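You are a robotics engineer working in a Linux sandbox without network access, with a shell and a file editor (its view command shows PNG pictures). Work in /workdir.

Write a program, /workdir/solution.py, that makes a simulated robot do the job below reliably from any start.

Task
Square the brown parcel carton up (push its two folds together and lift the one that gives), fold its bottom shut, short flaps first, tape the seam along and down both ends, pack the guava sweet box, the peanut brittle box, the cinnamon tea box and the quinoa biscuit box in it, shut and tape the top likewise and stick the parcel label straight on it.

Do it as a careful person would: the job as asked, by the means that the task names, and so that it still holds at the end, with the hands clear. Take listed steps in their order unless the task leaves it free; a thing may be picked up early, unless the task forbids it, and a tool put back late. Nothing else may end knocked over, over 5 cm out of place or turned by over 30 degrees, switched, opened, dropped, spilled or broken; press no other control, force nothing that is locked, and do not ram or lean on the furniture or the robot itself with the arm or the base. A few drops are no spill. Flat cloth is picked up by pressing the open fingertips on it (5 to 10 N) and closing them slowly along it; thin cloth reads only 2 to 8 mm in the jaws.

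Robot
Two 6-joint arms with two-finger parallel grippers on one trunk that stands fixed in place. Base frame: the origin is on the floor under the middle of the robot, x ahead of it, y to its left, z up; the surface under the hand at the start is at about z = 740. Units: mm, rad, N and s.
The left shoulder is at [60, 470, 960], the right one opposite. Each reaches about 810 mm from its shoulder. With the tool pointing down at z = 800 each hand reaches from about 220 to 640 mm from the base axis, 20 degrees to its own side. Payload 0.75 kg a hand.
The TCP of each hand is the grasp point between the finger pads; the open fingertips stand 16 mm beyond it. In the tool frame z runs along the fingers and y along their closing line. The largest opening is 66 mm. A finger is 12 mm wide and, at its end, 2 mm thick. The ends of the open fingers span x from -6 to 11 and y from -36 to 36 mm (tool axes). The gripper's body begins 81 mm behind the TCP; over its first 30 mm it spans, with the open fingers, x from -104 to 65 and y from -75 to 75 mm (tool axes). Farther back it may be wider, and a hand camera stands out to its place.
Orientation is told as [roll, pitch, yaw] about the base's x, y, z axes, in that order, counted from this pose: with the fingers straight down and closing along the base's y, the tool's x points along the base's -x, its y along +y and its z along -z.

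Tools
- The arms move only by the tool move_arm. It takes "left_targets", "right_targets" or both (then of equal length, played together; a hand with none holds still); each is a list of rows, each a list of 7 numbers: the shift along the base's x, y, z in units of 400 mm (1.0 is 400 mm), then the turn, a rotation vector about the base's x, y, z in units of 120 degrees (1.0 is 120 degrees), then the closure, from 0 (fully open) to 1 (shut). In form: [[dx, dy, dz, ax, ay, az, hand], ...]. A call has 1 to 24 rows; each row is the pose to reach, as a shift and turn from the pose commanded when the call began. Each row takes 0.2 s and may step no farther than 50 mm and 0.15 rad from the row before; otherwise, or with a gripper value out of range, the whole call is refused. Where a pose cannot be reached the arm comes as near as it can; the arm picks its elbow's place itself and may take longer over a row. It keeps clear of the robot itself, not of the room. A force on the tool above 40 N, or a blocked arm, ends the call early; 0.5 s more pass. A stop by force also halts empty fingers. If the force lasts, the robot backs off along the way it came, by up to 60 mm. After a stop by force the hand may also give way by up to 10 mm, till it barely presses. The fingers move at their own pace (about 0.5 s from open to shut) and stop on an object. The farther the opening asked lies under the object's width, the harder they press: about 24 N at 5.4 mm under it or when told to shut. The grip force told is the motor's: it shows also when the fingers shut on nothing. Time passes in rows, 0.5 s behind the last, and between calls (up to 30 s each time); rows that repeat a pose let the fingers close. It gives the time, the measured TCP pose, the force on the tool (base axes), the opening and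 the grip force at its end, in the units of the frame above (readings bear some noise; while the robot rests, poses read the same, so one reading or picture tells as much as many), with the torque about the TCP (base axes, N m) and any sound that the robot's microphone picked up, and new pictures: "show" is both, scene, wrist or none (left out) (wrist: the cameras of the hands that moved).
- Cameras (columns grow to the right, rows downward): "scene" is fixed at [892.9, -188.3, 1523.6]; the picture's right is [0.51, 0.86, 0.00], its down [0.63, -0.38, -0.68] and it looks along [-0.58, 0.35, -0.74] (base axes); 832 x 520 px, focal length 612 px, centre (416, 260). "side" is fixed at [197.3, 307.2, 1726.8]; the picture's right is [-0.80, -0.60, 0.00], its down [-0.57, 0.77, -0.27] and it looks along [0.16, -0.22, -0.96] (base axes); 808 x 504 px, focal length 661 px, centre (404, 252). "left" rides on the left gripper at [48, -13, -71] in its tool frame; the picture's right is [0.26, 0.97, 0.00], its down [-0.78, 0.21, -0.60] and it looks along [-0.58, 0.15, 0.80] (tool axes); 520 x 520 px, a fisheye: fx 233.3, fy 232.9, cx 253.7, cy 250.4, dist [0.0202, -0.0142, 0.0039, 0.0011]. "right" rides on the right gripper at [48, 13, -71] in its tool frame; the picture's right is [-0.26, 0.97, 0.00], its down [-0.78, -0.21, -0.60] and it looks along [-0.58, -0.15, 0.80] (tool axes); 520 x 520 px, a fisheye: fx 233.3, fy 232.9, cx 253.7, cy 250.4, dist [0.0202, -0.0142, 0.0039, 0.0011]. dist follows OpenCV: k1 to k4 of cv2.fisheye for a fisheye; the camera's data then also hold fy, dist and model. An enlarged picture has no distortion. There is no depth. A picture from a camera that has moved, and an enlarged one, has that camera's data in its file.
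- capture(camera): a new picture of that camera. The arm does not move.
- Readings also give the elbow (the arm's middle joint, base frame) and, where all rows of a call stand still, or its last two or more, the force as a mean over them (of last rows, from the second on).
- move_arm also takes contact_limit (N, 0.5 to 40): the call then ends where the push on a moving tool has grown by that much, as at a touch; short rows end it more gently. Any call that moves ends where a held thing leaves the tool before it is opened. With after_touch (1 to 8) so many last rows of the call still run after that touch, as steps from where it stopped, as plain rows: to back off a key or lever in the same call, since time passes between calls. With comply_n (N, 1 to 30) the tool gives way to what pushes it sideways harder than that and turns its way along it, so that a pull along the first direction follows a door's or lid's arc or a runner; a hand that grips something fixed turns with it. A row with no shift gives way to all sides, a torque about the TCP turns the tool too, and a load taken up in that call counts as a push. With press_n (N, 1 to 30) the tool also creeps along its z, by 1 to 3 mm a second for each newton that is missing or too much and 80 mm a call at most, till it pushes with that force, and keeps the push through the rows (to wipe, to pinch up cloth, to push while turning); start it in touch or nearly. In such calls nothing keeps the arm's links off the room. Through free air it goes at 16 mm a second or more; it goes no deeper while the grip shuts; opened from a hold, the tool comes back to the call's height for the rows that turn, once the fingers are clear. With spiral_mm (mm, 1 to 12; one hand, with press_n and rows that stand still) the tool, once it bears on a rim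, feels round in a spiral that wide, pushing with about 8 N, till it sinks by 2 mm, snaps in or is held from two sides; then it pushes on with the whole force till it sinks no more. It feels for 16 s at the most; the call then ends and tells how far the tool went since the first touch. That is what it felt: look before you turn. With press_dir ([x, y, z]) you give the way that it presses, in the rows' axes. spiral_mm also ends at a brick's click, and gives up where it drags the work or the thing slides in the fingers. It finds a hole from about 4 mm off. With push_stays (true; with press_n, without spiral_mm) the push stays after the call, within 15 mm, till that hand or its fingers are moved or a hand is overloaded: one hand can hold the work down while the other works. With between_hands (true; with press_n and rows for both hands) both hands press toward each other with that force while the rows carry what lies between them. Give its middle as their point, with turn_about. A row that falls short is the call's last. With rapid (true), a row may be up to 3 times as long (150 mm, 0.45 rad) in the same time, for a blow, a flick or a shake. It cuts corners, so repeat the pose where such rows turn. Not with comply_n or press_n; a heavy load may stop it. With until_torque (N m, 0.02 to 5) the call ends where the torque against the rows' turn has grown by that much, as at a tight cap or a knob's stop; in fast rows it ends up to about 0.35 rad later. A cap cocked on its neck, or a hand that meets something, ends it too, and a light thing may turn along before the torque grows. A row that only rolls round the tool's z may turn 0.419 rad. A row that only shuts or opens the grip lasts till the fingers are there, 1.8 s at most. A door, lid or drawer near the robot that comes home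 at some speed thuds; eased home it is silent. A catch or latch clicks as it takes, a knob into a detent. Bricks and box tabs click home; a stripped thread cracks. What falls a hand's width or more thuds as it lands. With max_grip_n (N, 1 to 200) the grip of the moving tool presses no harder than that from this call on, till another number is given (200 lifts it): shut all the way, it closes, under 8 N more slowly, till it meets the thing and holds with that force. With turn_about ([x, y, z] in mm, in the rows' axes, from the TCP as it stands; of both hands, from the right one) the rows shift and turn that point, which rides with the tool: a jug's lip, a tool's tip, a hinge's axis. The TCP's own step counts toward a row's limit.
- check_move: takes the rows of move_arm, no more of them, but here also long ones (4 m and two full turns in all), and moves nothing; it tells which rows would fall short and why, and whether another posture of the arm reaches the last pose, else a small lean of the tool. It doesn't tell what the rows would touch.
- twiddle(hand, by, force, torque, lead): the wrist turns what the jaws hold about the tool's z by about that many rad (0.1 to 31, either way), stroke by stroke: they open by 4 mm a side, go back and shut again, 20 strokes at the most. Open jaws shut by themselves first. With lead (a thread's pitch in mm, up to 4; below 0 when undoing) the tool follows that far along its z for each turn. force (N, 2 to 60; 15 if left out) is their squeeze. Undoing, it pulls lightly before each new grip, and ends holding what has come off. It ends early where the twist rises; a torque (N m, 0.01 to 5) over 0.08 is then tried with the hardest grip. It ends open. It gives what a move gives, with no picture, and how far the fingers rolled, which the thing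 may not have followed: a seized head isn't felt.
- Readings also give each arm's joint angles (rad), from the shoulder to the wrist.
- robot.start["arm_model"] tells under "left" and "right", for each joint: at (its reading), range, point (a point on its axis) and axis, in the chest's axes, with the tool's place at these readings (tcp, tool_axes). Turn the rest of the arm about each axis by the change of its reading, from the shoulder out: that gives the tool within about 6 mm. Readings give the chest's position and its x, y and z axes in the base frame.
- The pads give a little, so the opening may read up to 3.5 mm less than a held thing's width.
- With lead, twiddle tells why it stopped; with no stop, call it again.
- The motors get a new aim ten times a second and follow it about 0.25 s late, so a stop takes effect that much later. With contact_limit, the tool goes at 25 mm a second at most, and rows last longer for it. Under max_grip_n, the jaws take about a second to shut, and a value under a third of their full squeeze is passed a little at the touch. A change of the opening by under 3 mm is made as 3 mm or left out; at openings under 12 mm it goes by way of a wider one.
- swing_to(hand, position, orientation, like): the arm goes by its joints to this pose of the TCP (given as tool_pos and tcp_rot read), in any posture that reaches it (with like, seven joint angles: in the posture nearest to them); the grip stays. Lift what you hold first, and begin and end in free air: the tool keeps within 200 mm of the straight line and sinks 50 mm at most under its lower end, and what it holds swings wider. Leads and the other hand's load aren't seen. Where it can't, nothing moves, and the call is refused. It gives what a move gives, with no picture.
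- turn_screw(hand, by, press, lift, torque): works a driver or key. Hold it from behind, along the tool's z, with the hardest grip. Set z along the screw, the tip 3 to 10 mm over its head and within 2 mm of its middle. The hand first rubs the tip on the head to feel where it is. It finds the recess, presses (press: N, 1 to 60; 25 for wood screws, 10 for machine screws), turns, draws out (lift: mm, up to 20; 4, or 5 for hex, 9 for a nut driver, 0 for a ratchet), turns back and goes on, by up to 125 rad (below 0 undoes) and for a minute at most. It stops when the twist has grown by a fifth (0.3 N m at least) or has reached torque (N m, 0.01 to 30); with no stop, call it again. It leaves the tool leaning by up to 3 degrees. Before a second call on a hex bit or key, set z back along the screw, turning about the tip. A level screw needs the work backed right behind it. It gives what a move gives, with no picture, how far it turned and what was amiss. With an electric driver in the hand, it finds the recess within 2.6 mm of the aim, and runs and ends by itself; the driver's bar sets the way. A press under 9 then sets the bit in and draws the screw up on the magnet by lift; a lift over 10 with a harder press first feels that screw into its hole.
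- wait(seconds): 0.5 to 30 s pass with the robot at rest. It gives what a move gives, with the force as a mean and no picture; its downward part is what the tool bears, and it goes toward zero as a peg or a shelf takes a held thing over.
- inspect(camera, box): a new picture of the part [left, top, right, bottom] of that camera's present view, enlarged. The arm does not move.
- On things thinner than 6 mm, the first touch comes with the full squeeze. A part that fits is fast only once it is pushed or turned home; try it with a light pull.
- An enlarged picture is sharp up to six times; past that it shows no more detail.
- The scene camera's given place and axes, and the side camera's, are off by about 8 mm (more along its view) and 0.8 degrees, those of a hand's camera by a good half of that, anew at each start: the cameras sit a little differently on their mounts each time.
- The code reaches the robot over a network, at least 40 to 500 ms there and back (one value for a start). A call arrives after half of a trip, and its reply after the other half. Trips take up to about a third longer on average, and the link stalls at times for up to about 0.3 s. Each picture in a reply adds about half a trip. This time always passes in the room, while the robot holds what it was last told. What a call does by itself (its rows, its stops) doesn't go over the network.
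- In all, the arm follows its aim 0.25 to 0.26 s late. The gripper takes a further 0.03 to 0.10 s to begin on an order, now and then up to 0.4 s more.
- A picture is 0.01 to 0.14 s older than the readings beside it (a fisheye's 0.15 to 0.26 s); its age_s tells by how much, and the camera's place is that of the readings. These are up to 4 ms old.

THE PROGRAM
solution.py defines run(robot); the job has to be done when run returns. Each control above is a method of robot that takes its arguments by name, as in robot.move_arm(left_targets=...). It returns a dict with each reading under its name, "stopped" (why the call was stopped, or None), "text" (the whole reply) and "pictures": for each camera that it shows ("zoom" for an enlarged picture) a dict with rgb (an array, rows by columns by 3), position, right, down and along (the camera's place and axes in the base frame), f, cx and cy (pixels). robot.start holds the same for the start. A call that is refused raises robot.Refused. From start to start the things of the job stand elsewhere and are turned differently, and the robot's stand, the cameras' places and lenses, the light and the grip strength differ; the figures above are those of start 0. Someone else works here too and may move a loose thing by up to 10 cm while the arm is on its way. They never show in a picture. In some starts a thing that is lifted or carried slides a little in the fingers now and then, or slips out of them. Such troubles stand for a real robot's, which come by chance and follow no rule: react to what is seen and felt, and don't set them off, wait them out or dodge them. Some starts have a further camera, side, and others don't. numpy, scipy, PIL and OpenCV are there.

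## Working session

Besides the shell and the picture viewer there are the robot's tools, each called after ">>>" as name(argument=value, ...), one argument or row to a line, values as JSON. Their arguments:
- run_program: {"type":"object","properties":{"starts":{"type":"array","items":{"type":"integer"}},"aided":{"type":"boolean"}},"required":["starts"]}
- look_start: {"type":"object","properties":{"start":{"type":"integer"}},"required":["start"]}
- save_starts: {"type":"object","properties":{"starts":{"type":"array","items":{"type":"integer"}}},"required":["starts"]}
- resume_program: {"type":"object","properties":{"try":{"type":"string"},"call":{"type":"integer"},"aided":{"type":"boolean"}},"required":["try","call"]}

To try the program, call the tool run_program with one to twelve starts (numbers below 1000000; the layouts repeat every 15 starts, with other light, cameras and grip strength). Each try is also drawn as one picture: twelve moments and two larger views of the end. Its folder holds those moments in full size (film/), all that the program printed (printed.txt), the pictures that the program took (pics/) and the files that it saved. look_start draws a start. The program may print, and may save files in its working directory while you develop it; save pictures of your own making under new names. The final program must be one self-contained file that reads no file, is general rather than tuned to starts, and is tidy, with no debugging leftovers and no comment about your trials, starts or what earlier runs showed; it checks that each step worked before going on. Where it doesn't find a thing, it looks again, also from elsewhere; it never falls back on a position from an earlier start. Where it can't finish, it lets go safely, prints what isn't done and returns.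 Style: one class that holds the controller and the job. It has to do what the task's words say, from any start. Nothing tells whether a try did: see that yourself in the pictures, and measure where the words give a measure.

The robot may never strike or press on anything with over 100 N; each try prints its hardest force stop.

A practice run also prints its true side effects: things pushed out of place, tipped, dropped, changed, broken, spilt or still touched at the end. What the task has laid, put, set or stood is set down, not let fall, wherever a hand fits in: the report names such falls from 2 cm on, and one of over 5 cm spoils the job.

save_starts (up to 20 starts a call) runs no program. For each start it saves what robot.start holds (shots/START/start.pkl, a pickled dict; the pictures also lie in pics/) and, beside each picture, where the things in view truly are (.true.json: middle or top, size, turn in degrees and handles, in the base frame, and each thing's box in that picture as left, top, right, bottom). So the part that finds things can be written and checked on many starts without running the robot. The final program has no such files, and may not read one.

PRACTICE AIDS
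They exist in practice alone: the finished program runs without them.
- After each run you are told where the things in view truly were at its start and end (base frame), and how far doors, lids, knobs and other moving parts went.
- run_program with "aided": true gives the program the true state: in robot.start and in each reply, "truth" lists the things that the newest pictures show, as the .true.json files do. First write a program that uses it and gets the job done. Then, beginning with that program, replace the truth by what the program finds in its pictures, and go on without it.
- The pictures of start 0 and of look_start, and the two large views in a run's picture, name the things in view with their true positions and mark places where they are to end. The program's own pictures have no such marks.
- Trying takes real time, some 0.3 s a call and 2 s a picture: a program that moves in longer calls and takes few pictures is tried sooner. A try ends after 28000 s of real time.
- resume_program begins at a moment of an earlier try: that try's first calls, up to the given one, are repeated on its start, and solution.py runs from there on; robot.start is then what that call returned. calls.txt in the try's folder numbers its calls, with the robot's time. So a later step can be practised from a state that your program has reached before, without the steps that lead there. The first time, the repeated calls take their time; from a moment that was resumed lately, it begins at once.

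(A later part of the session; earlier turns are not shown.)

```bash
        self.move(*(steps[-3:] for steps in paths), pace=15)
        self.note("carton", self.places["carton"], standing_shape(self.rim, 50, 50, 0, 0))
        return False

    def crease_short(self, flap):
        """Bends a short flap on into the carton, so that it stays low."""
        self.locate("carton")
        arc = ((45, 56), (70, 50), (90, 46), (110, 44), (125, 44), (137, 44))

        def path(roll):
            R = slanted(0, 0, roll)
            return ([self.touch(on_flap(flap, 45, 56)[0] * vec(1, 1, 0) + 105 * Z, R, grip=SHUT), self.on(flap, 45, 56, R, 8)]
                    + [self.on(flap, angle, radius, R, 0, down=3) for angle, radius in arc]
                    + [self.on(flap, 115, 44, R, 0), self.on(flap, 90, 44, R, 0), self.on(flap, 90, 44, R, 100)])

        steps = path(self.choose("left", path, (252, 132, 240, 120), skip=("carton", "right"), grip=SHUT))
        self.travel("left", steps)
        self.move(steps[1], pace=20)
        self.move(steps[2:-3], pace=8, dwell=2)
        short = self.lag("left")[2]
        self.move(steps[-3:], pace=15)
        angles = (SHORT_REST, 50 if flap == "left" else SHORT_REST)
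        self.note("carton", self.places["carton"], standing_shape(self.rim, *angles, 0, 0))
        return short < 12

    def fold_long(self):
        """Folds the long flaps over the short ones, which the open left fingers hold down meanwhile."""
        states = ((0, 0), (0, LONG_REST), (LONG_REST, LONG_REST))
        shapes = [standing_shape(self.rim, SHORT_REST, SHORT_REST, *angles) for angles in states]
        state = states[self.locate("carton", shapes)]
        if state[0]:
            return True
        if not self.centred(STATION, "far" if state[1] else "near"):
            return False
        M = turn(Z, self.places["carton"][2])
        wedge, upright, near, far = vec(46, 0, -6), slanted(6, 0, 180), slanted(60, 60, 210), slanted(30, -125, 225)
        over = self.touch(wedge - 115 * upright[:, 2], upright, 0 * Z, OPEN)
        near_arc = [self.on("near", angle, radius, near, 1, -62, force) for angle, radius, force in FLAP_ARC]
        far_arc = [self.on("far", angle, radius, far, 1, -15, force, 1) for angle, radius, force in FLAP_ARC]
        self.travel("left", [over, self.touch(wedge, upright), *far_arc])
        self.travel("right", [self.on("near", 0, 62, near, 18, -62), *near_arc])
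        self.move(self.touch(wedge - 30 * upright[:, 2], upright))
        self.move(self.touch(wedge, upright, -Z), pace=5, dwell=2)
        for step in near_arc:
            self.move(Step(push=-step.push * vec(1, 1, 0) - Z), step, pace=6)
        self.move(right=Step(push=-10 * Z), dwell=2)
        self.note("carton", self.places["carton"], shapes[1])
        if self.lag("right")[2] > 12:
            raise Trouble("the near flap is jammed")
        self.move(Step(grip=0.3), dwell=2)
        self.move(over._replace(grip=0.3), pace=15)
        self.move([self.on("far", 0, radius, far, off, -15) for radius, off in ((115, -22), (110, 14), (62, 12))])
        for step in far_arc:
            self.move(step, Step(push=-0.7 * step.push * vec(1, 1, 0) - 10 * Z), pace=6)
        self.move(Step(push=-6 * Z), dwell=2)
        if self.lag("left")[2] > 12:
            raise Trouble("the far flap is jammed")
        self.move(*([self.on(flap, 50, 52, R, 2, along), self.on(flap, 45, 70, R, 38, along)]
                    for flap, R, along in (("far", far, -15), ("near", near, -62))), pace=10)
        self.note("carton", self.places["carton"], shapes[2])
        return False
E
cat > src/40_tape.py <<'E'

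    # ------------------------------------------------------------------ tape

    def taped(self):
        """Looks at the seam from both ends and tells for each half whether tape covers it and runs down the end."""
        shapes = [standing_shape(self.rim, 90, 90, angle, angle) for angle in (90, LONG_REST)]
        if self.locate("carton", shapes) == 1:
            return False, False
        place, views = self.places["carton"], []
        for h in HANDS:
            self.watch(h, placed(place, vec(0, -70 * side_of(h), self.rim)), 270, place[2] + 90 * side_of(h), (45, 58))
            views.append(self.look(h))
        return tuple(self.tape_shows(view, -side_of(h)) for h, view in zip(HANDS, views))

    def tape_shows(self, view, end):
        spots = [(y, 2) for y in range(5, 106, 10)] + [(114, -z) for z in (8, 18, 28, 38)]
        points = np.array([[[x, end * y, self.rim + z] for x in range(-60, 61, 6)] for y, z in spots], float)
        pixels = project(view, placed(self.places["carton"], points)).astype(np.float32)
        red, _, blue = cv2.remap(view["rgb"], pixels, None, cv2.INTER_LINEAR).astype(float).transpose(2, 0, 1)
        depth = np.log((red + 8) / (blue + 8))
        beside = np.median(np.c_[depth[:, :4], depth[:, -4:]], axis=1)
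        self.bands = np.minimum(depth[:, 8:10].mean(1), depth[:, 11:13].mean(1)) - beside
        return bool(np.all(self.bands > 0.12))

    def gun_grasp(self, up, lean, **more):
        place = self.places["gun"]
        return Step(placed(place, GUN_GRASP + up * Z), slanted(lean, place[2], 0), **more)

    def take_gun(self):
        self.locate("gun", hands=["left"])
        self.travel("left", [self.gun_grasp(80, 42, grip=0.2), self.gun_grasp(0, 42)])
        self.confirm("gun", ["left"], 6)
        self.move(self.gun_grasp(0, 42), pace=12, dwell=2)
        self.grasp("left", "gun", 16, 27)
        self.hold = GUN_HOLD
        origin, axes = gun_in_hand(self.hold)
        self.load["left"] = np.c_[origin + GUN_BALLS[:, :3] @ axes.T, GUN_BALLS[:, 3]]
        del self.things["gun"]
        self.move([self.gun_grasp(60, 42, push=GUN_WEIGHT * Z), self.gun_grasp(230, 42)], pace=15)

    def put_gun_back(self):
        self.travel("left", [self.gun_grasp(200, 43), self.gun_grasp(0, 43)])
        self.move(self.gun_grasp(35, 43), pace=15)
        self.move(self.gun_grasp(1, 43, push=0 * Z), pace=5, dwell=2)
        self.release("left", 0.3)
        self.move(self.gun_grasp(90, 43), pace=15)
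        self.note("gun", self.places["gun"], GUN_HANDLE)

    def see_gun(self):
        """Sees by its red hub how the gun sits in the hand."""
        view = self.look("left")
        red, (p, R) = self.evidence(view, COLOURS["gun"]), view["tool"]
        hub = np.array([[GUN_HUB + 37.5 * heading(degrees) for degrees in range(0, 360, 15)]])

        def merit(hold):
            origin, axes = gun_in_hand(hold)
            return (self.agreement([view], [red], p + (origin + hub @ axes.T) @ R.T)
                    - 40 * np.sum(((hold - GUN_HOLD) / vec(12, 3, 4, 5)) ** 2))

        self.quality, self.hold = self.climb(merit, self.hold, vec(4, 2, 2, 2), 0.25)
        if self.quality < 2000:
            raise Trouble("the tape gun has shifted in the hand")

    def roll(self, y, z, slant, force=0.0, normal=Z):
        """The waypoint that has the gun's roller over the seam, its handle slanted to the left by some degrees."""
        origin, axes = gun_in_hand(self.hold)
        gun = turn(Y, np.interp(slant, (-24, -12), (-4, 0))) @ turn(X, -slant) @ np.stack([-Z, -Y, -X], 1)
        return self.touch(vec(0, y, z), gun @ axes.T, GUN_WEIGHT * Z - force * normal, spot=origin + axes @ GUN_ROLLER)

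    def tape(self):
        """Tapes the halves of the seam that lack tape. Tells whether none does."""
        halves = self.taped()
        if all(halves):
            return True
        self.take_gun()
        for done, half in zip(halves, (self.tape_left, self.tape_right)):
            if not done:
                half()
                self.move(right=[Step(self.aimed("right")[0] + 15 * Z, push=0 * Z),
                                 Step(self.aimed("right")[0] + vec(-15, -35, 55))], pace=12)
                self.note("carton", self.places["carton"], standing_shape(self.rim, 90, 90, 90, 90))
        self.put_gun_back()
        return False

    def tape_left(self):
        """The right hand holds both flaps down; the roller runs from the middle to the left end and down it."""
        hold, R = vec(0, -88, 2), slanted(54, 90, 0)
        down = [self.touch(hold + vec(0, back, up), R, -force * Z, grip)
                for back, up, force, grip in ((-20, 95, 0, 0.05), (0, 52, 0, 0.05), (0, 35, 2, 0.05), (0, 18, 4, 0.2),
                                              (0, 0, 10, 0.3))]
        self.travel("left", [self.roll(150, 110, 20), self.roll(0, 14, 10), self.roll(124, -48, 85)])
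        self.see_gun()
        self.travel("right", down)
        self.move(right=down[1], pace=15)
        self.move(right=down[2:], pace=6, dwell=2)
        if self.lag("right")[2] > 12:
            raise Trouble("the flaps do not go down")
        self.move([self.roll(40, 60, 12), self.roll(4, 26, 10)], pace=20)
        self.move(self.roll(4, 14, 10, 6), pace=4, dwell=1)
        self.move([self.roll(80, 14, 10, 6), self.roll(104, 14, 40, 6)], pace=6, spin=0.06, dwell=1)
        edge = [(vec(0, np.sin(a), np.cos(a)), slant, force)
                for a, slant, force in ((0, 55, 4), (0.52, 65, 3), (1.05, 75, 3), (1.57, 85, 5))]
        self.move([self.roll(109 + 14.5 * n[1], 14.5 * n[2], slant, force, n) for n, slant, force in edge],
                  pace=3, spin=0.06, dwell=1)
        self.move([self.roll(123, z, 85, 6, Y) for z in (-8, -48)], pace=4, dwell=1)
        self.move([self.roll(150, -46, 75), self.roll(200, 20, 50), self.roll(240, 70, 25)], pace=12)

    def tape_right(self):
        """The right hand holds the near flap; the roller runs up the right end, then on along the seam."""
        def twist():
            return vec(*self.reading["left_wrist_torque"]) @ self.pose("left")[1][:, 2]

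        hold, R = vec(-58, -75, 2), slanted(58, 48, 20)
        down = [self.touch(hold + vec(back, back, up), R, -force * Z, 0.7)
                for back, up, force in ((-15, 50, 0), (0, 12, 0), (0, 0, 12))]
        self.travel("left", [self.roll(150, 110, 20), self.roll(0, 40, 10), self.roll(-134, -46, -24)])
        self.see_gun()
        self.travel("right", down)
        self.move(right=down[1:], pace=7, dwell=2)
        self.move([self.roll(*where) for where in ((0, 45, 10), (-100, 34, 0), (-135, 22, -12), (-140, -13, -24),
                                                   (-134, -46, -24))], pace=15, dwell=1)
        free, y = twist(), -110.0
        self.move(self.roll(y, -46, -24, 8, -Y), pace=3, dwell=1)
        for z in (-46, -46, -34, -22, -10, 0):
            y += np.clip(3.5 * (5 - (free - twist()) / 0.1), -4, 6)
            self.move(self.roll(y, z, -24, 8, -Y), pace=3, dwell=1)
        self.move([self.roll(-130, 2, -24), self.roll(-122, 20, -10), self.roll(-104, 22, 5)], pace=6)
        self.move(self.roll(-104, 14, 10, 6), pace=3, dwell=1)
        self.move(self.roll(35, 14, 10, 6), pace=8, dwell=1)
        self.move([self.roll(45, 42, 10), self.roll(120, 100, 20), self.roll(220, 110, 20)], pace=15)
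E
cat > src/50_pack.py <<'E'

    # ------------------------------------------------------------------ packing

    @staticmethod
    def by_box(box, form, up=0.0, aside=0 * Z, grip=None):
        """The waypoint at which a hand holds a box: form is its lean, the end it faces and its shift from the middle."""
        lean, end, shift = form
        along, top = end * box.axes[:, 0], box.axes[:, 2]
        R = tool_axes(along * np.tan(np.radians(lean)) - top, x=along)
        return reaching(box.centre - shift * along + (box.half[2] - 20) * top + up * Z + aside, R, FINGERTIP * Z, grip=grip)

    def box_at(self, name, place, foot):
        return level_box(placed(place, (foot + GOODS[name][2] / 2) * Z), place[2], GOODS[name])

    def slot(self, name, form):
        """The waypoints that lower a box, tilted clear of the flaps, into its quarter of the carton."""
        far, left = list(product((1, -1), (1, -1)))[list(GOODS).index(name)]
        place, half = self.places["carton"], vec(*GOODS[name]) / 2
        M = turn(Z, place[2]) @ turn(Y, -21 * far)
        foot = placed(place, vec(19 * far, 48 * left, CARTON_FLOOR))
        box = Box(foot + M @ vec(far * half[1], 0, half[2]), M @ turn(Z, 90 * left), half)
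        return [self.by_box(box, (form[0], 1, form[2]), up, out * far * heading(place[2]))
                for up, out in ((205, -10), (140, -10), (105, 5), (85, 5), (55, -4), (35, -4), (12, 0), (-1, 0))]

    def carry(self, hand, name, box, form, steps):
        """Takes a box and sets it down along some waypoints."""
        grasp = [self.by_box(box, form, 60, grip=OPEN), self.by_box(box, form)]
        self.travel(hand, grasp)
        self.confirm(name, [hand], 5)
        self.move(**{hand: grasp[1]}, pace=12, dwell=2)
        width = GOODS[name][1]
        self.grasp(hand, name, width - 7, width + 5, max_grip_n=8)
        del self.things[name]
        ends = [box.centre + end * (box.half[0] - 20) * box.axes[:, 0] for end in (1, -1)]
        self.load[hand] = np.c_[(ends - grasp[1].p) @ grasp[1].R, (32, 32)]
        self.move(**{hand: self.by_box(box, form, 60)}, pace=15)
        self.travel(hand, steps)
        self.move(**{hand: steps[1:-1]}, pace=12, dwell=1)
        self.move(**{hand: steps[-1]}, pace=4, dwell=2)
        self.release(hand, 1 - (width + 7) / 66)
        self.move(**{hand: [Step(steps[-1].p + 30 * Z), steps[0]]}, pace=15)

    def pack(self, name):
        """Brings a box a step nearer to its place in the carton. Tells whether it is there."""
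        self.locate("carton")
        if not self.centred(PACKING, "left"):
            return False
        finder = "left" if self.places[name][1] > 20 else "right"
        self.make_way(HANDS[finder == "left"])
        foot = (BOARD, 0.0)[self.locate(name, [goods_shape(name, BOARD), goods_shape(name, 0.0)], [finder])]
        box, forms = self.box_at(name, self.places[name], foot), [(10, 1, 12), (10, -1, 12)]

        def room(hand, box, form):
            return self.room(hand, [self.by_box(box, form, 60), self.by_box(box, form)], (name, *HANDS), OPEN, True, 0)

        form = max(forms, key=lambda form: room("left", box, form))
        if room("left", box, form) < 5:
            self.hand_over(name, box, lambda box: max(room("left", box, form) for form in forms), room)
            return False
        self.make_way("right")
        self.carry("left", name, box, form, self.slot(name, form))
        self.packed.append(name)
        return True

    def hand_over(self, name, box, suits, room):
        """The right hand sets a box down where the left one can take it."""
        spots = [vec(*spot) for spot in product((385, 410), (90, 70, 110, 50), (100, 70, 130))]
        spots = [spot for spot in spots if self.free_space(name, spot, goods_shape(name, 0.0)) > 8]
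        boxes = [(spot, self.box_at(name, spot, 0.0)) for spot in spots]
        boxes = [(suits(there), spot, there) for spot, there in boxes]
        best = -np.inf, None
        for lean, end in product((0, 15, -15, 28, -28), (1, -1)):
            here = room("right", box, (lean, end, 0))
            for (fits, spot, there), other in product(boxes, (1, -1)):
                if min(here, fits, 8) > best[0]:
                    score = min(here, fits, 8, room("right", there, (lean, other, 0)))
                    best = max(best, (score, ((lean, end, 0), spot, there, (lean, other, 0))), key=lambda t: t[0])
        if best[0] < 0:
            raise Trouble(f"neither hand can take the {name}")
        form, spot, there, last = best[1]
        self.make_way("left")
        self.carry("right", name, box, form, [self.by_box(there, last, up) for up in (60, 12, -1)])
        self.note(name, spot, goods_shape(name, 0.0))

    # ------------------------------------------------------------------ label

    def stick_label(self):
        """The right hand draws the label off its feeder and lays it on the top; the left one pins and presses it."""
        self.locate("carton")
        self.make_way("left")
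        self.locate("label", hands=["right"])
        place = self.places["label"]

        def pinch(form, pitch):
            return turn(Y, pitch) @ tool_axes(heading(form[0]), y=form[1] * Z)

        def take(form):
            R = turn(Z, place[2]) @ pinch(form, 15)
            spot = placed(place, vec(-43, 0, LABEL_HEIGHT))
            return [reaching(spot - 50 * R[:, 2] + 10 * Z, R, grip=0.55), reaching(spot - 25 * R[:, 2], R), reaching(spot, R)
                    ] + [reaching(spot - back * heading(place[2]) + up * Z, R) for back, up in ((10, 3), (40, 15), (45, 150))]

        def lay(form):
            return [self.touch(vec(-33, y, z), turn(Z, 90) @ pinch(form, pitch))
                    for y, z, pitch in ((-27, 90, 15), (-27, 50, 15), (-35, 32, 20), (-40, 17, 26), (-43, 11, 28))]

        forms = [form for form in product((0, 10, -10, 20, -20), (1, -1)) if self.ease("right", lay(form))[0] > 8]
        form = self.choose("right", take, forms, skip=("label", "left"), grip=0.55)
        steps = take(form)
        self.travel("right", steps)
        self.confirm("label", ["right"], 5)
        self.move(right=steps[1:3], pace=8, dwell=2)
        self.grasp("right", "label", -1.0, 4.0)
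        self.move(right=steps[3], pace=2)
        self.move(right=steps[4], pace=5)
        self.move(right=steps[5], pace=15)
        steps, R = lay(form), slanted(15, -90, -90)
        self.travel("right", steps)
        self.move(right=steps[1], pace=12)
        self.move(right=steps[2:], pace=3, dwell=2)
        pin = [self.touch(vec(-33, 18, up), R, -force * Z, SHUT) for up, force in ((50, 0), (12, 0), (2, 7))]
        self.travel("left", pin)
        self.move(pin[1:], pace=6, dwell=2)
        self.release("right", 0.8)
        self.move(right=Step(steps[-1].p - 42 * heading(self.places["carton"][2] + 90)), pace=3)
        self.move(right=Step(steps[-1].p - 90 * heading(self.places["carton"][2] + 90) + 50 * Z), pace=15)
        for x, y in product((-10, -56), (45, 0, -45)):
            here = self.aimed("left")[0]
            self.move([Step(here + 10 * Z, push=0 * Z), self.touch(vec(x, y, 12), R)], pace=15)
            self.move(self.touch(vec(x, y, 2), R, -7 * Z), pace=5, dwell=2)
        self.move([Step(self.aimed("left")[0] + 10 * Z, push=0 * Z), pin[0]], pace=15)
        return True
E
cat > src/60_run.py <<'E'

    # ------------------------------------------------------------------ the job

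    def grasp(self, hand, name, least, most, **options):
        self.move(**{hand: Step(grip=SHUT)}, dwell=6, **options)
        if not least <= self.width(hand) <= most:
            self.release(hand, OPEN)
            raise Trouble(f"the {hand} hand has missed the {name}")
        self.holding[hand] = name

    def release(self, hand, grip):
        self.holding.pop(hand, None)
        self.load[hand] = np.zeros((0, 4))
        self.move(**{hand: Step(grip=grip)}, dwell=3, max_grip_n=200)

    def make_way(self, hand):
        self.travel(hand, [Step(vec(300, -400 * side_of(hand), 1100), DOWN, OPEN)])

    def withdraw(self):
        """After a mishap: takes the load off both hands and lifts them clear."""
        for h in HANDS:
            p, R = self.aimed(h)
            self.move(**{h: Step(push=0 * Z)})

    def until(self, step, tries):
        """Repeats a step till it tells that its work is done."""
        reason = "it does not come out right"
        for _ in range(tries):
            try:
                if step():
                    return
            except Trouble as trouble:
                reason = str(trouble)
                self.withdraw()
        raise Trouble(reason)

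    def steps(self):
        """What has to be done, the step that does it and how often that may be taken."""
        def shut(end):
            return [(f"fold the {end}'s short flaps", self.fold_short, 6),
                    *((f"crease the {end}'s {h} flap", lambda h=h: self.crease_short(h), 3) for h in HANDS),
                    (f"fold the {end}'s long flaps", self.fold_long, 6), (f"tape the {end}", self.tape, 5)]

        return [("find the things", self.survey, 2), ("square the carton", self.square, 10),
                ("stand it bottom up", lambda: self.stand_up(tube_shape(84), INVERTED, STATION), 5), *shut("bottom"),
                ("lay it on its side", self.tip_over, 4),
                ("stand it upright", lambda: self.stand_up(tube_shape(90, 179.0), UPRIGHT, PACKING), 5),
                *((f"pack the {name}", lambda name=name: self.pack(name), 8) for name in GOODS), *shut("top"),
                ("stick the label on", self.stick_label, 3)]

    def work(self):
        steps = self.steps()
        for done, (_, step, tries) in enumerate(steps):
            try:
                self.until(step, tries)
            except Trouble as trouble:
                print(f"Stopped, since {trouble}. Not done:", "; ".join(what for what, *_ in steps[done:]))
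                break
        for h in HANDS:
            self.make_way(h)


def run(robot):
    ParcelPacker(robot).work()
E
sed -i 's/self.rim, self.hold, self.holding = 0.0, GUN_HOLD, {}/self.rim, self.hold, self.holding, self.packed = 0.0, GUN_HOLD, {}, []/' src/10_control.py
cat > dv.py <<'E'
"""dev wrapper: logging, checkpoints, truth"""
import sys,time,pickle,os,glob,copy,traceback
sys.path.insert(0,'/workdir')
from job import *
np.set_printoptions(precision=1,suppress=True,linewidth=220)
DRY=bool(os.environ.get('DRY'))
NOCK=('robot','t0','T','strict')
def true_place(T,name):
    if name=='gun':
        g=T.get('red tape gun'); return g and vec(*(g['centre']+turn(Z,g['yaw'])@vec(-86.5,-17,0))[:2],g['yaw'])
    if name=='label':
        g=T.get('parcel label'); return g and vec(*g['centre'][:2],g['yaw']+90)
    if name in GOODS:
        g=T.get(name); return g and vec(*g['centre'][:2],g['yaw'])
    th=next((T[k]['now'] if 'back' not in k else 180-T[k]['now'] for k in('c left wall','c right wall','c back wall') if k in T),90); t=np.radians(th)
    s=vec(-np.cos(t),np.sin(t),0); o=vec(np.sin(t),np.cos(t),0)
    mid={'front':-75*s-2*Y,'back':75*s+2*Y,'left':110*X+2*o,'right':-110*X-2*o}; m=[];w=[]
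    for k,p in mid.items():
        n='c' if k=='front' else f'c {k} wall'
        if n in T: m.append(p); w.append(T[n]['centre'])
        for e,sg in(('top',1),('bottom',-1)):
            n=f'c {k} {e} flap'
            if n in T: m.append(p+sg*Z*(50.5 if k in('front','back') else 47)); w.append(T[n]['pivot'])
    if len(m)<3: return None
    m=np.array(m); w=np.array(w,float); R=Rotation.align_vectors(w-w.mean(0),m-m.mean(0))[0].as_matrix()
    return vec(*(w.mean(0)-R@m.mean(0))[:2],bearing(R[:,0])-90)
def angles(T):
    g=lambda k:('%.0f'%T[k]['now'] if k in T else '?')
    return f"wall {g('c left wall')}/{g('c right wall')} "+' '.join(e[0]+':'+','.join(g(f'c {w} {e} flap') for w in('left','right','front','back')) for e in('bottom','top'))
class D(ParcelPacker):
    strict=True
    def __init__(s,robot,ck=None):
        s.t0=time.time(); s.T={}; s.ncall=0; s.stage=0; super().__init__(robot)
        if ck:
            f=ck if ck.endswith('.ck') else None
            for g in ([] if f else glob.glob(f'/workdir/runs/*/{ck}*.ck')):
                r=pickle.load(open(g,'rb'))['reading']
                if np.abs(vec(*r['left_tool_pos'],*r['right_tool_pos'])-vec(*robot.start['left_tool_pos'],*robot.start['right_tool_pos'])).max()<.6 and abs(r['clock']-robot.start['clock'])<1.5: f=g
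            print('resume',f); s.__dict__.update(pickle.load(open(f,'rb'))); s.reading=robot.start
    def say(s,*a): print(f'{s.ncall:4d}',*a)
    def call(s,name,**a):
        r=super().call(name,**a); s.ncall+=1
        if name!='capture': s.T={}
        for t in r.get('truth') or []: s.T[t['name'].replace('brown parcel carton','c').strip()]=t
        if r.get('stopped'): s.say('!!',r['stopped'])
        heard=[l for l in r.get('text','').split('\n') if 'heard' in l]
        if name=='move_arm':
            with open('moves.txt','a') as f:
                fr=sys._getframe(1)
                while fr.f_code.co_name in('play','move','call'): fr=fr.f_back
                print(s.ncall,fr.f_code.co_name,fr.f_lineno,*heard,end=' ',file=f)
            s.pending=[h for h in HANDS if h+'_targets' in a]
        return r
    def play(s,rows,options):
        try: super().play(rows,options)
        finally:
            with open('moves.txt','a') as f:
                M=turn(Z,-s.places['carton'][2]) if 'carton' in s.places else np.eye(3); o=placed(s.places.get('carton',(0,0,0)),s.rim*Z)
                for h in rows:
                    p,R=s.pose(h); print('|',h[0],M@(p+R@TIP-o),'lag',M@s.lag(h),'F',M@vec(*s.reading[h+'_wrist_force']),'w',s.width(h),end=' ',file=f)
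                print(file=f)
    def look(s,hand):
        v=super().look(hand); v['n']=s.ncall
        ok,png=cv2.imencode('.png',v['rgb'][...,::-1])
        pickle.dump(({k:x for k,x in v.items() if k!='rgb'},png,s.state(),dict(s.T)),open(f'view{s.ncall:04d}.pkl','wb')); return v
    def state(s): return {k:v for k,v in s.__dict__.items() if k not in NOCK}|{'reading':{k:v for k,v in s.reading.items() if k not in('pictures','truth')}}
    def find(s,name,views,shapes,radius=130.0):
        old=s.places[name]; i=super().find(name,views,shapes,radius); t=true_place(s.T,name); e=''
        if t is not None: e=s.places[name]-t; e[2]=wrap(e[2],180)
        s.say(' ',sys._getframe(1).f_code.co_name[:4],name[:6],i,s.places[name],'moved',s.places[name]-old,'err',e,'q%.0f s%.0f'%(100*s.quality,100*s.share),angles(s.T) if name=='carton' and s.T else '')
        return i
    def see_gun(s):
        try: super().see_gun()
        finally: s.say('  hold',s.hold,'%.0f'%s.quality)
    def tape_shows(s,view,end):
        r=super().tape_shows(view,end); s.say('  tape',r,np.round(100*s.bands).astype(int)); return r
    def withdraw(s):
        s.say('TROUBLE',sys.exc_info()[1],[(f.name,f.lineno) for f in traceback.extract_tb(sys.exc_info()[2])][1:4])
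        if s.strict and 'moved' not in str(sys.exc_info()[1]): raise StopIteration
        super().withdraw()
    def go(s,last=99):
        steps=s.steps(); what='end'
        try:
            while s.stage<min(len(steps),last):
                what,step,tries=steps[s.stage]; s.say(f'== {s.stage} {what} t={s.reading["clock"]:.0f}/{time.time()-s.t0:.0f}')
                if not DRY: pickle.dump(s.state(),open(f's{s.stage:02d}_{s.ncall}.ck','wb'))
                s.until(step,tries); s.stage+=1
            if not DRY: pickle.dump(s.state(),open(f's{s.stage:02d}_{s.ncall}.ck','wb'))
            if s.stage==len(steps): [s.make_way(h) for h in HANDS]
        except (Trouble,StopIteration) as e: s.say('FAILED',what,e)
        s.say('END stage',s.stage,f't={s.reading["clock"]:.0f}')
def quiet(robot,ck=None,last=99,strict=True,cls=None):
    """runs with the log in log.txt and only its gist printed"""
    import contextlib
    with open('log.txt','w',buffering=1) as f, contextlib.redirect_stdout(f):
        try: d=(cls or D)(robot,ck); d.strict=strict; d.go(last)
        except Exception: traceback.print_exc(file=f)
    L=open('log.txt').read().split('\n'); print('\n'.join(l[:200] for l in L if any(k in l for k in('TROUBLE','FAILED','END','Error','!!'))))
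E
cat > dry.py <<'E'
import os,sys,io,contextlib
os.environ['DRY']='1'
from dv import *
import lay
from multiprocessing import Pool
class Dry(D):
    def joints(s,h): return s.aim[h] if hasattr(s,'aim') and h in s.aim else s.read_joints(h)
    def sync(s,h): pass
    def look(s,h): return dict(hand=h)
    def tour(s): s.move(*(Step(vec(330,-300*side_of(h),1040),DOWN,joints=True) for h in HANDS)); return []
    def find(s,name,views,shapes,radius=130.):
        if s.stage==0: p=true_place(s.T0,name); p[2]=wrap(p[2],180); s.note(name,p,shapes[0]); return 0
        if name=='carton' and JIT: s.note(name,s.places[name]+s.rng.uniform(-1,1,3)*JIT*vec(1,1,.4),s.shapes[name])
        return next((i for i,x in enumerate(shapes) if x.shape==s.shapes[name].shape and np.allclose(x,s.shapes[name])),len(shapes)-1)
    def confirm(s,*a): pass
    def see_gun(s): pass
    def tape_shows(s,v,e): return True
    def width(s,h): return 66
    def grasp(s,h,name,*a,**k): s.move(**{h:Step(grip=1-(a[0]+a[1])/132)}); s.holding[h]=name
    def play(s,rows,options):
        s.ncall+=1; worst=(999,'',''); lim=(999,)
        for i in range(len(next(iter(rows.values())))):
            for h,path in rows.items(): s.aim[h],s.grip[h],s.push[h]=path[i]
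            for h in rows:
                worst=min(worst,(*s.clearance(h,s.aim[h],skip=('carton',),fingers=False),h)); q=s.aim[h]
                lim=min(lim,(150*np.minimum(q-JOINT_RANGE[:,0],JOINT_RANGE[:,1]-q).min(),'lim',h),(605.9-np.linalg.norm(s.arm_chain(h,q)[0][3]-s.shoulder(h)),'reach',h))
        fr=sys._getframe(1)
        while fr.f_code.co_name in('play','move','call'): fr=fr.f_back
        for w in (worst,lim):
            if w[0]<8: s.say('   near %.0f'%w[0],*w[1:],fr.f_code.co_name,fr.f_lineno)
        s.reading=dict(s.reading,clock=s.reading['clock']+.2*(i+1)+1.0,left_wrist_torque=[0,0,0])
        if 'tape_right'==fr.f_code.co_name and np.linalg.norm(s.push['left'][:2])>5: s.reading['left_wrist_torque']=list(-.5*s.pose('left')[1][:,2])
JIT=float(os.environ.get('JIT',0))
def one(k):
    f=(glob.glob(f'/workdir/runs/054_start{k}/views.pkl')+glob.glob(f'/workdir/runs/011_start{k}/views.pkl'))[0]
    o=io.StringIO()
    with contextlib.redirect_stdout(o):
        R=lay.Fake(k); R.Refused=KeyError; d=Dry(R); d.T0=pickle.load(open(f,'rb'))[4]; d.rng=np.random.default_rng(k); d.go()
    return o.getvalue()
if __name__=='__main__':
    ks=[int(a) for a in sys.argv[1:]] or range(15)
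    for k,o in zip(ks,Pool(2).map(one,ks)):
        print('--- start',k); print(o if len(ks)==1 else '\n'.join(l for l in o.split('\n') if '==' not in l and l))
E
python3 build.py && time OMP_NUM_THREADS=1 python3 dry.py 11
```

```text
left (15, 0) 38.772879002790965
right (-45, 0) 24.983889726356576
--- start 11
   0 == 0 find the things t=0/0
   1 == 1 square the carton t=3/0
  11    near -3 gun left push_folds 933
  12    near -10 gun left push_folds 934
  13    near -9 gun left push_folds 936
  14    near -18 gun left push_folds 937
  15    near 5 gun left push_folds 937
  21 == 2 stand it bottom up t=75/1
  36 == 3 fold the bottom's short flaps t=117/1
  47 == 4 crease the bottom's left flap t=153/1
  53 == 5 crease the bottom's right flap t=170/1
  59 == 6 fold the bottom's long flaps t=190/2
  76 TROUBLE the left hand cannot reach [ 509.  227. 1042.] [('fold_long', 1106), ('move', 432), ('plan', 411)]
  76 FAILED fold the bottom's long flaps 
  76 END stage 6 t=223

real	0m2.929s
user	0m2.402s
sys	0m0.230s
```

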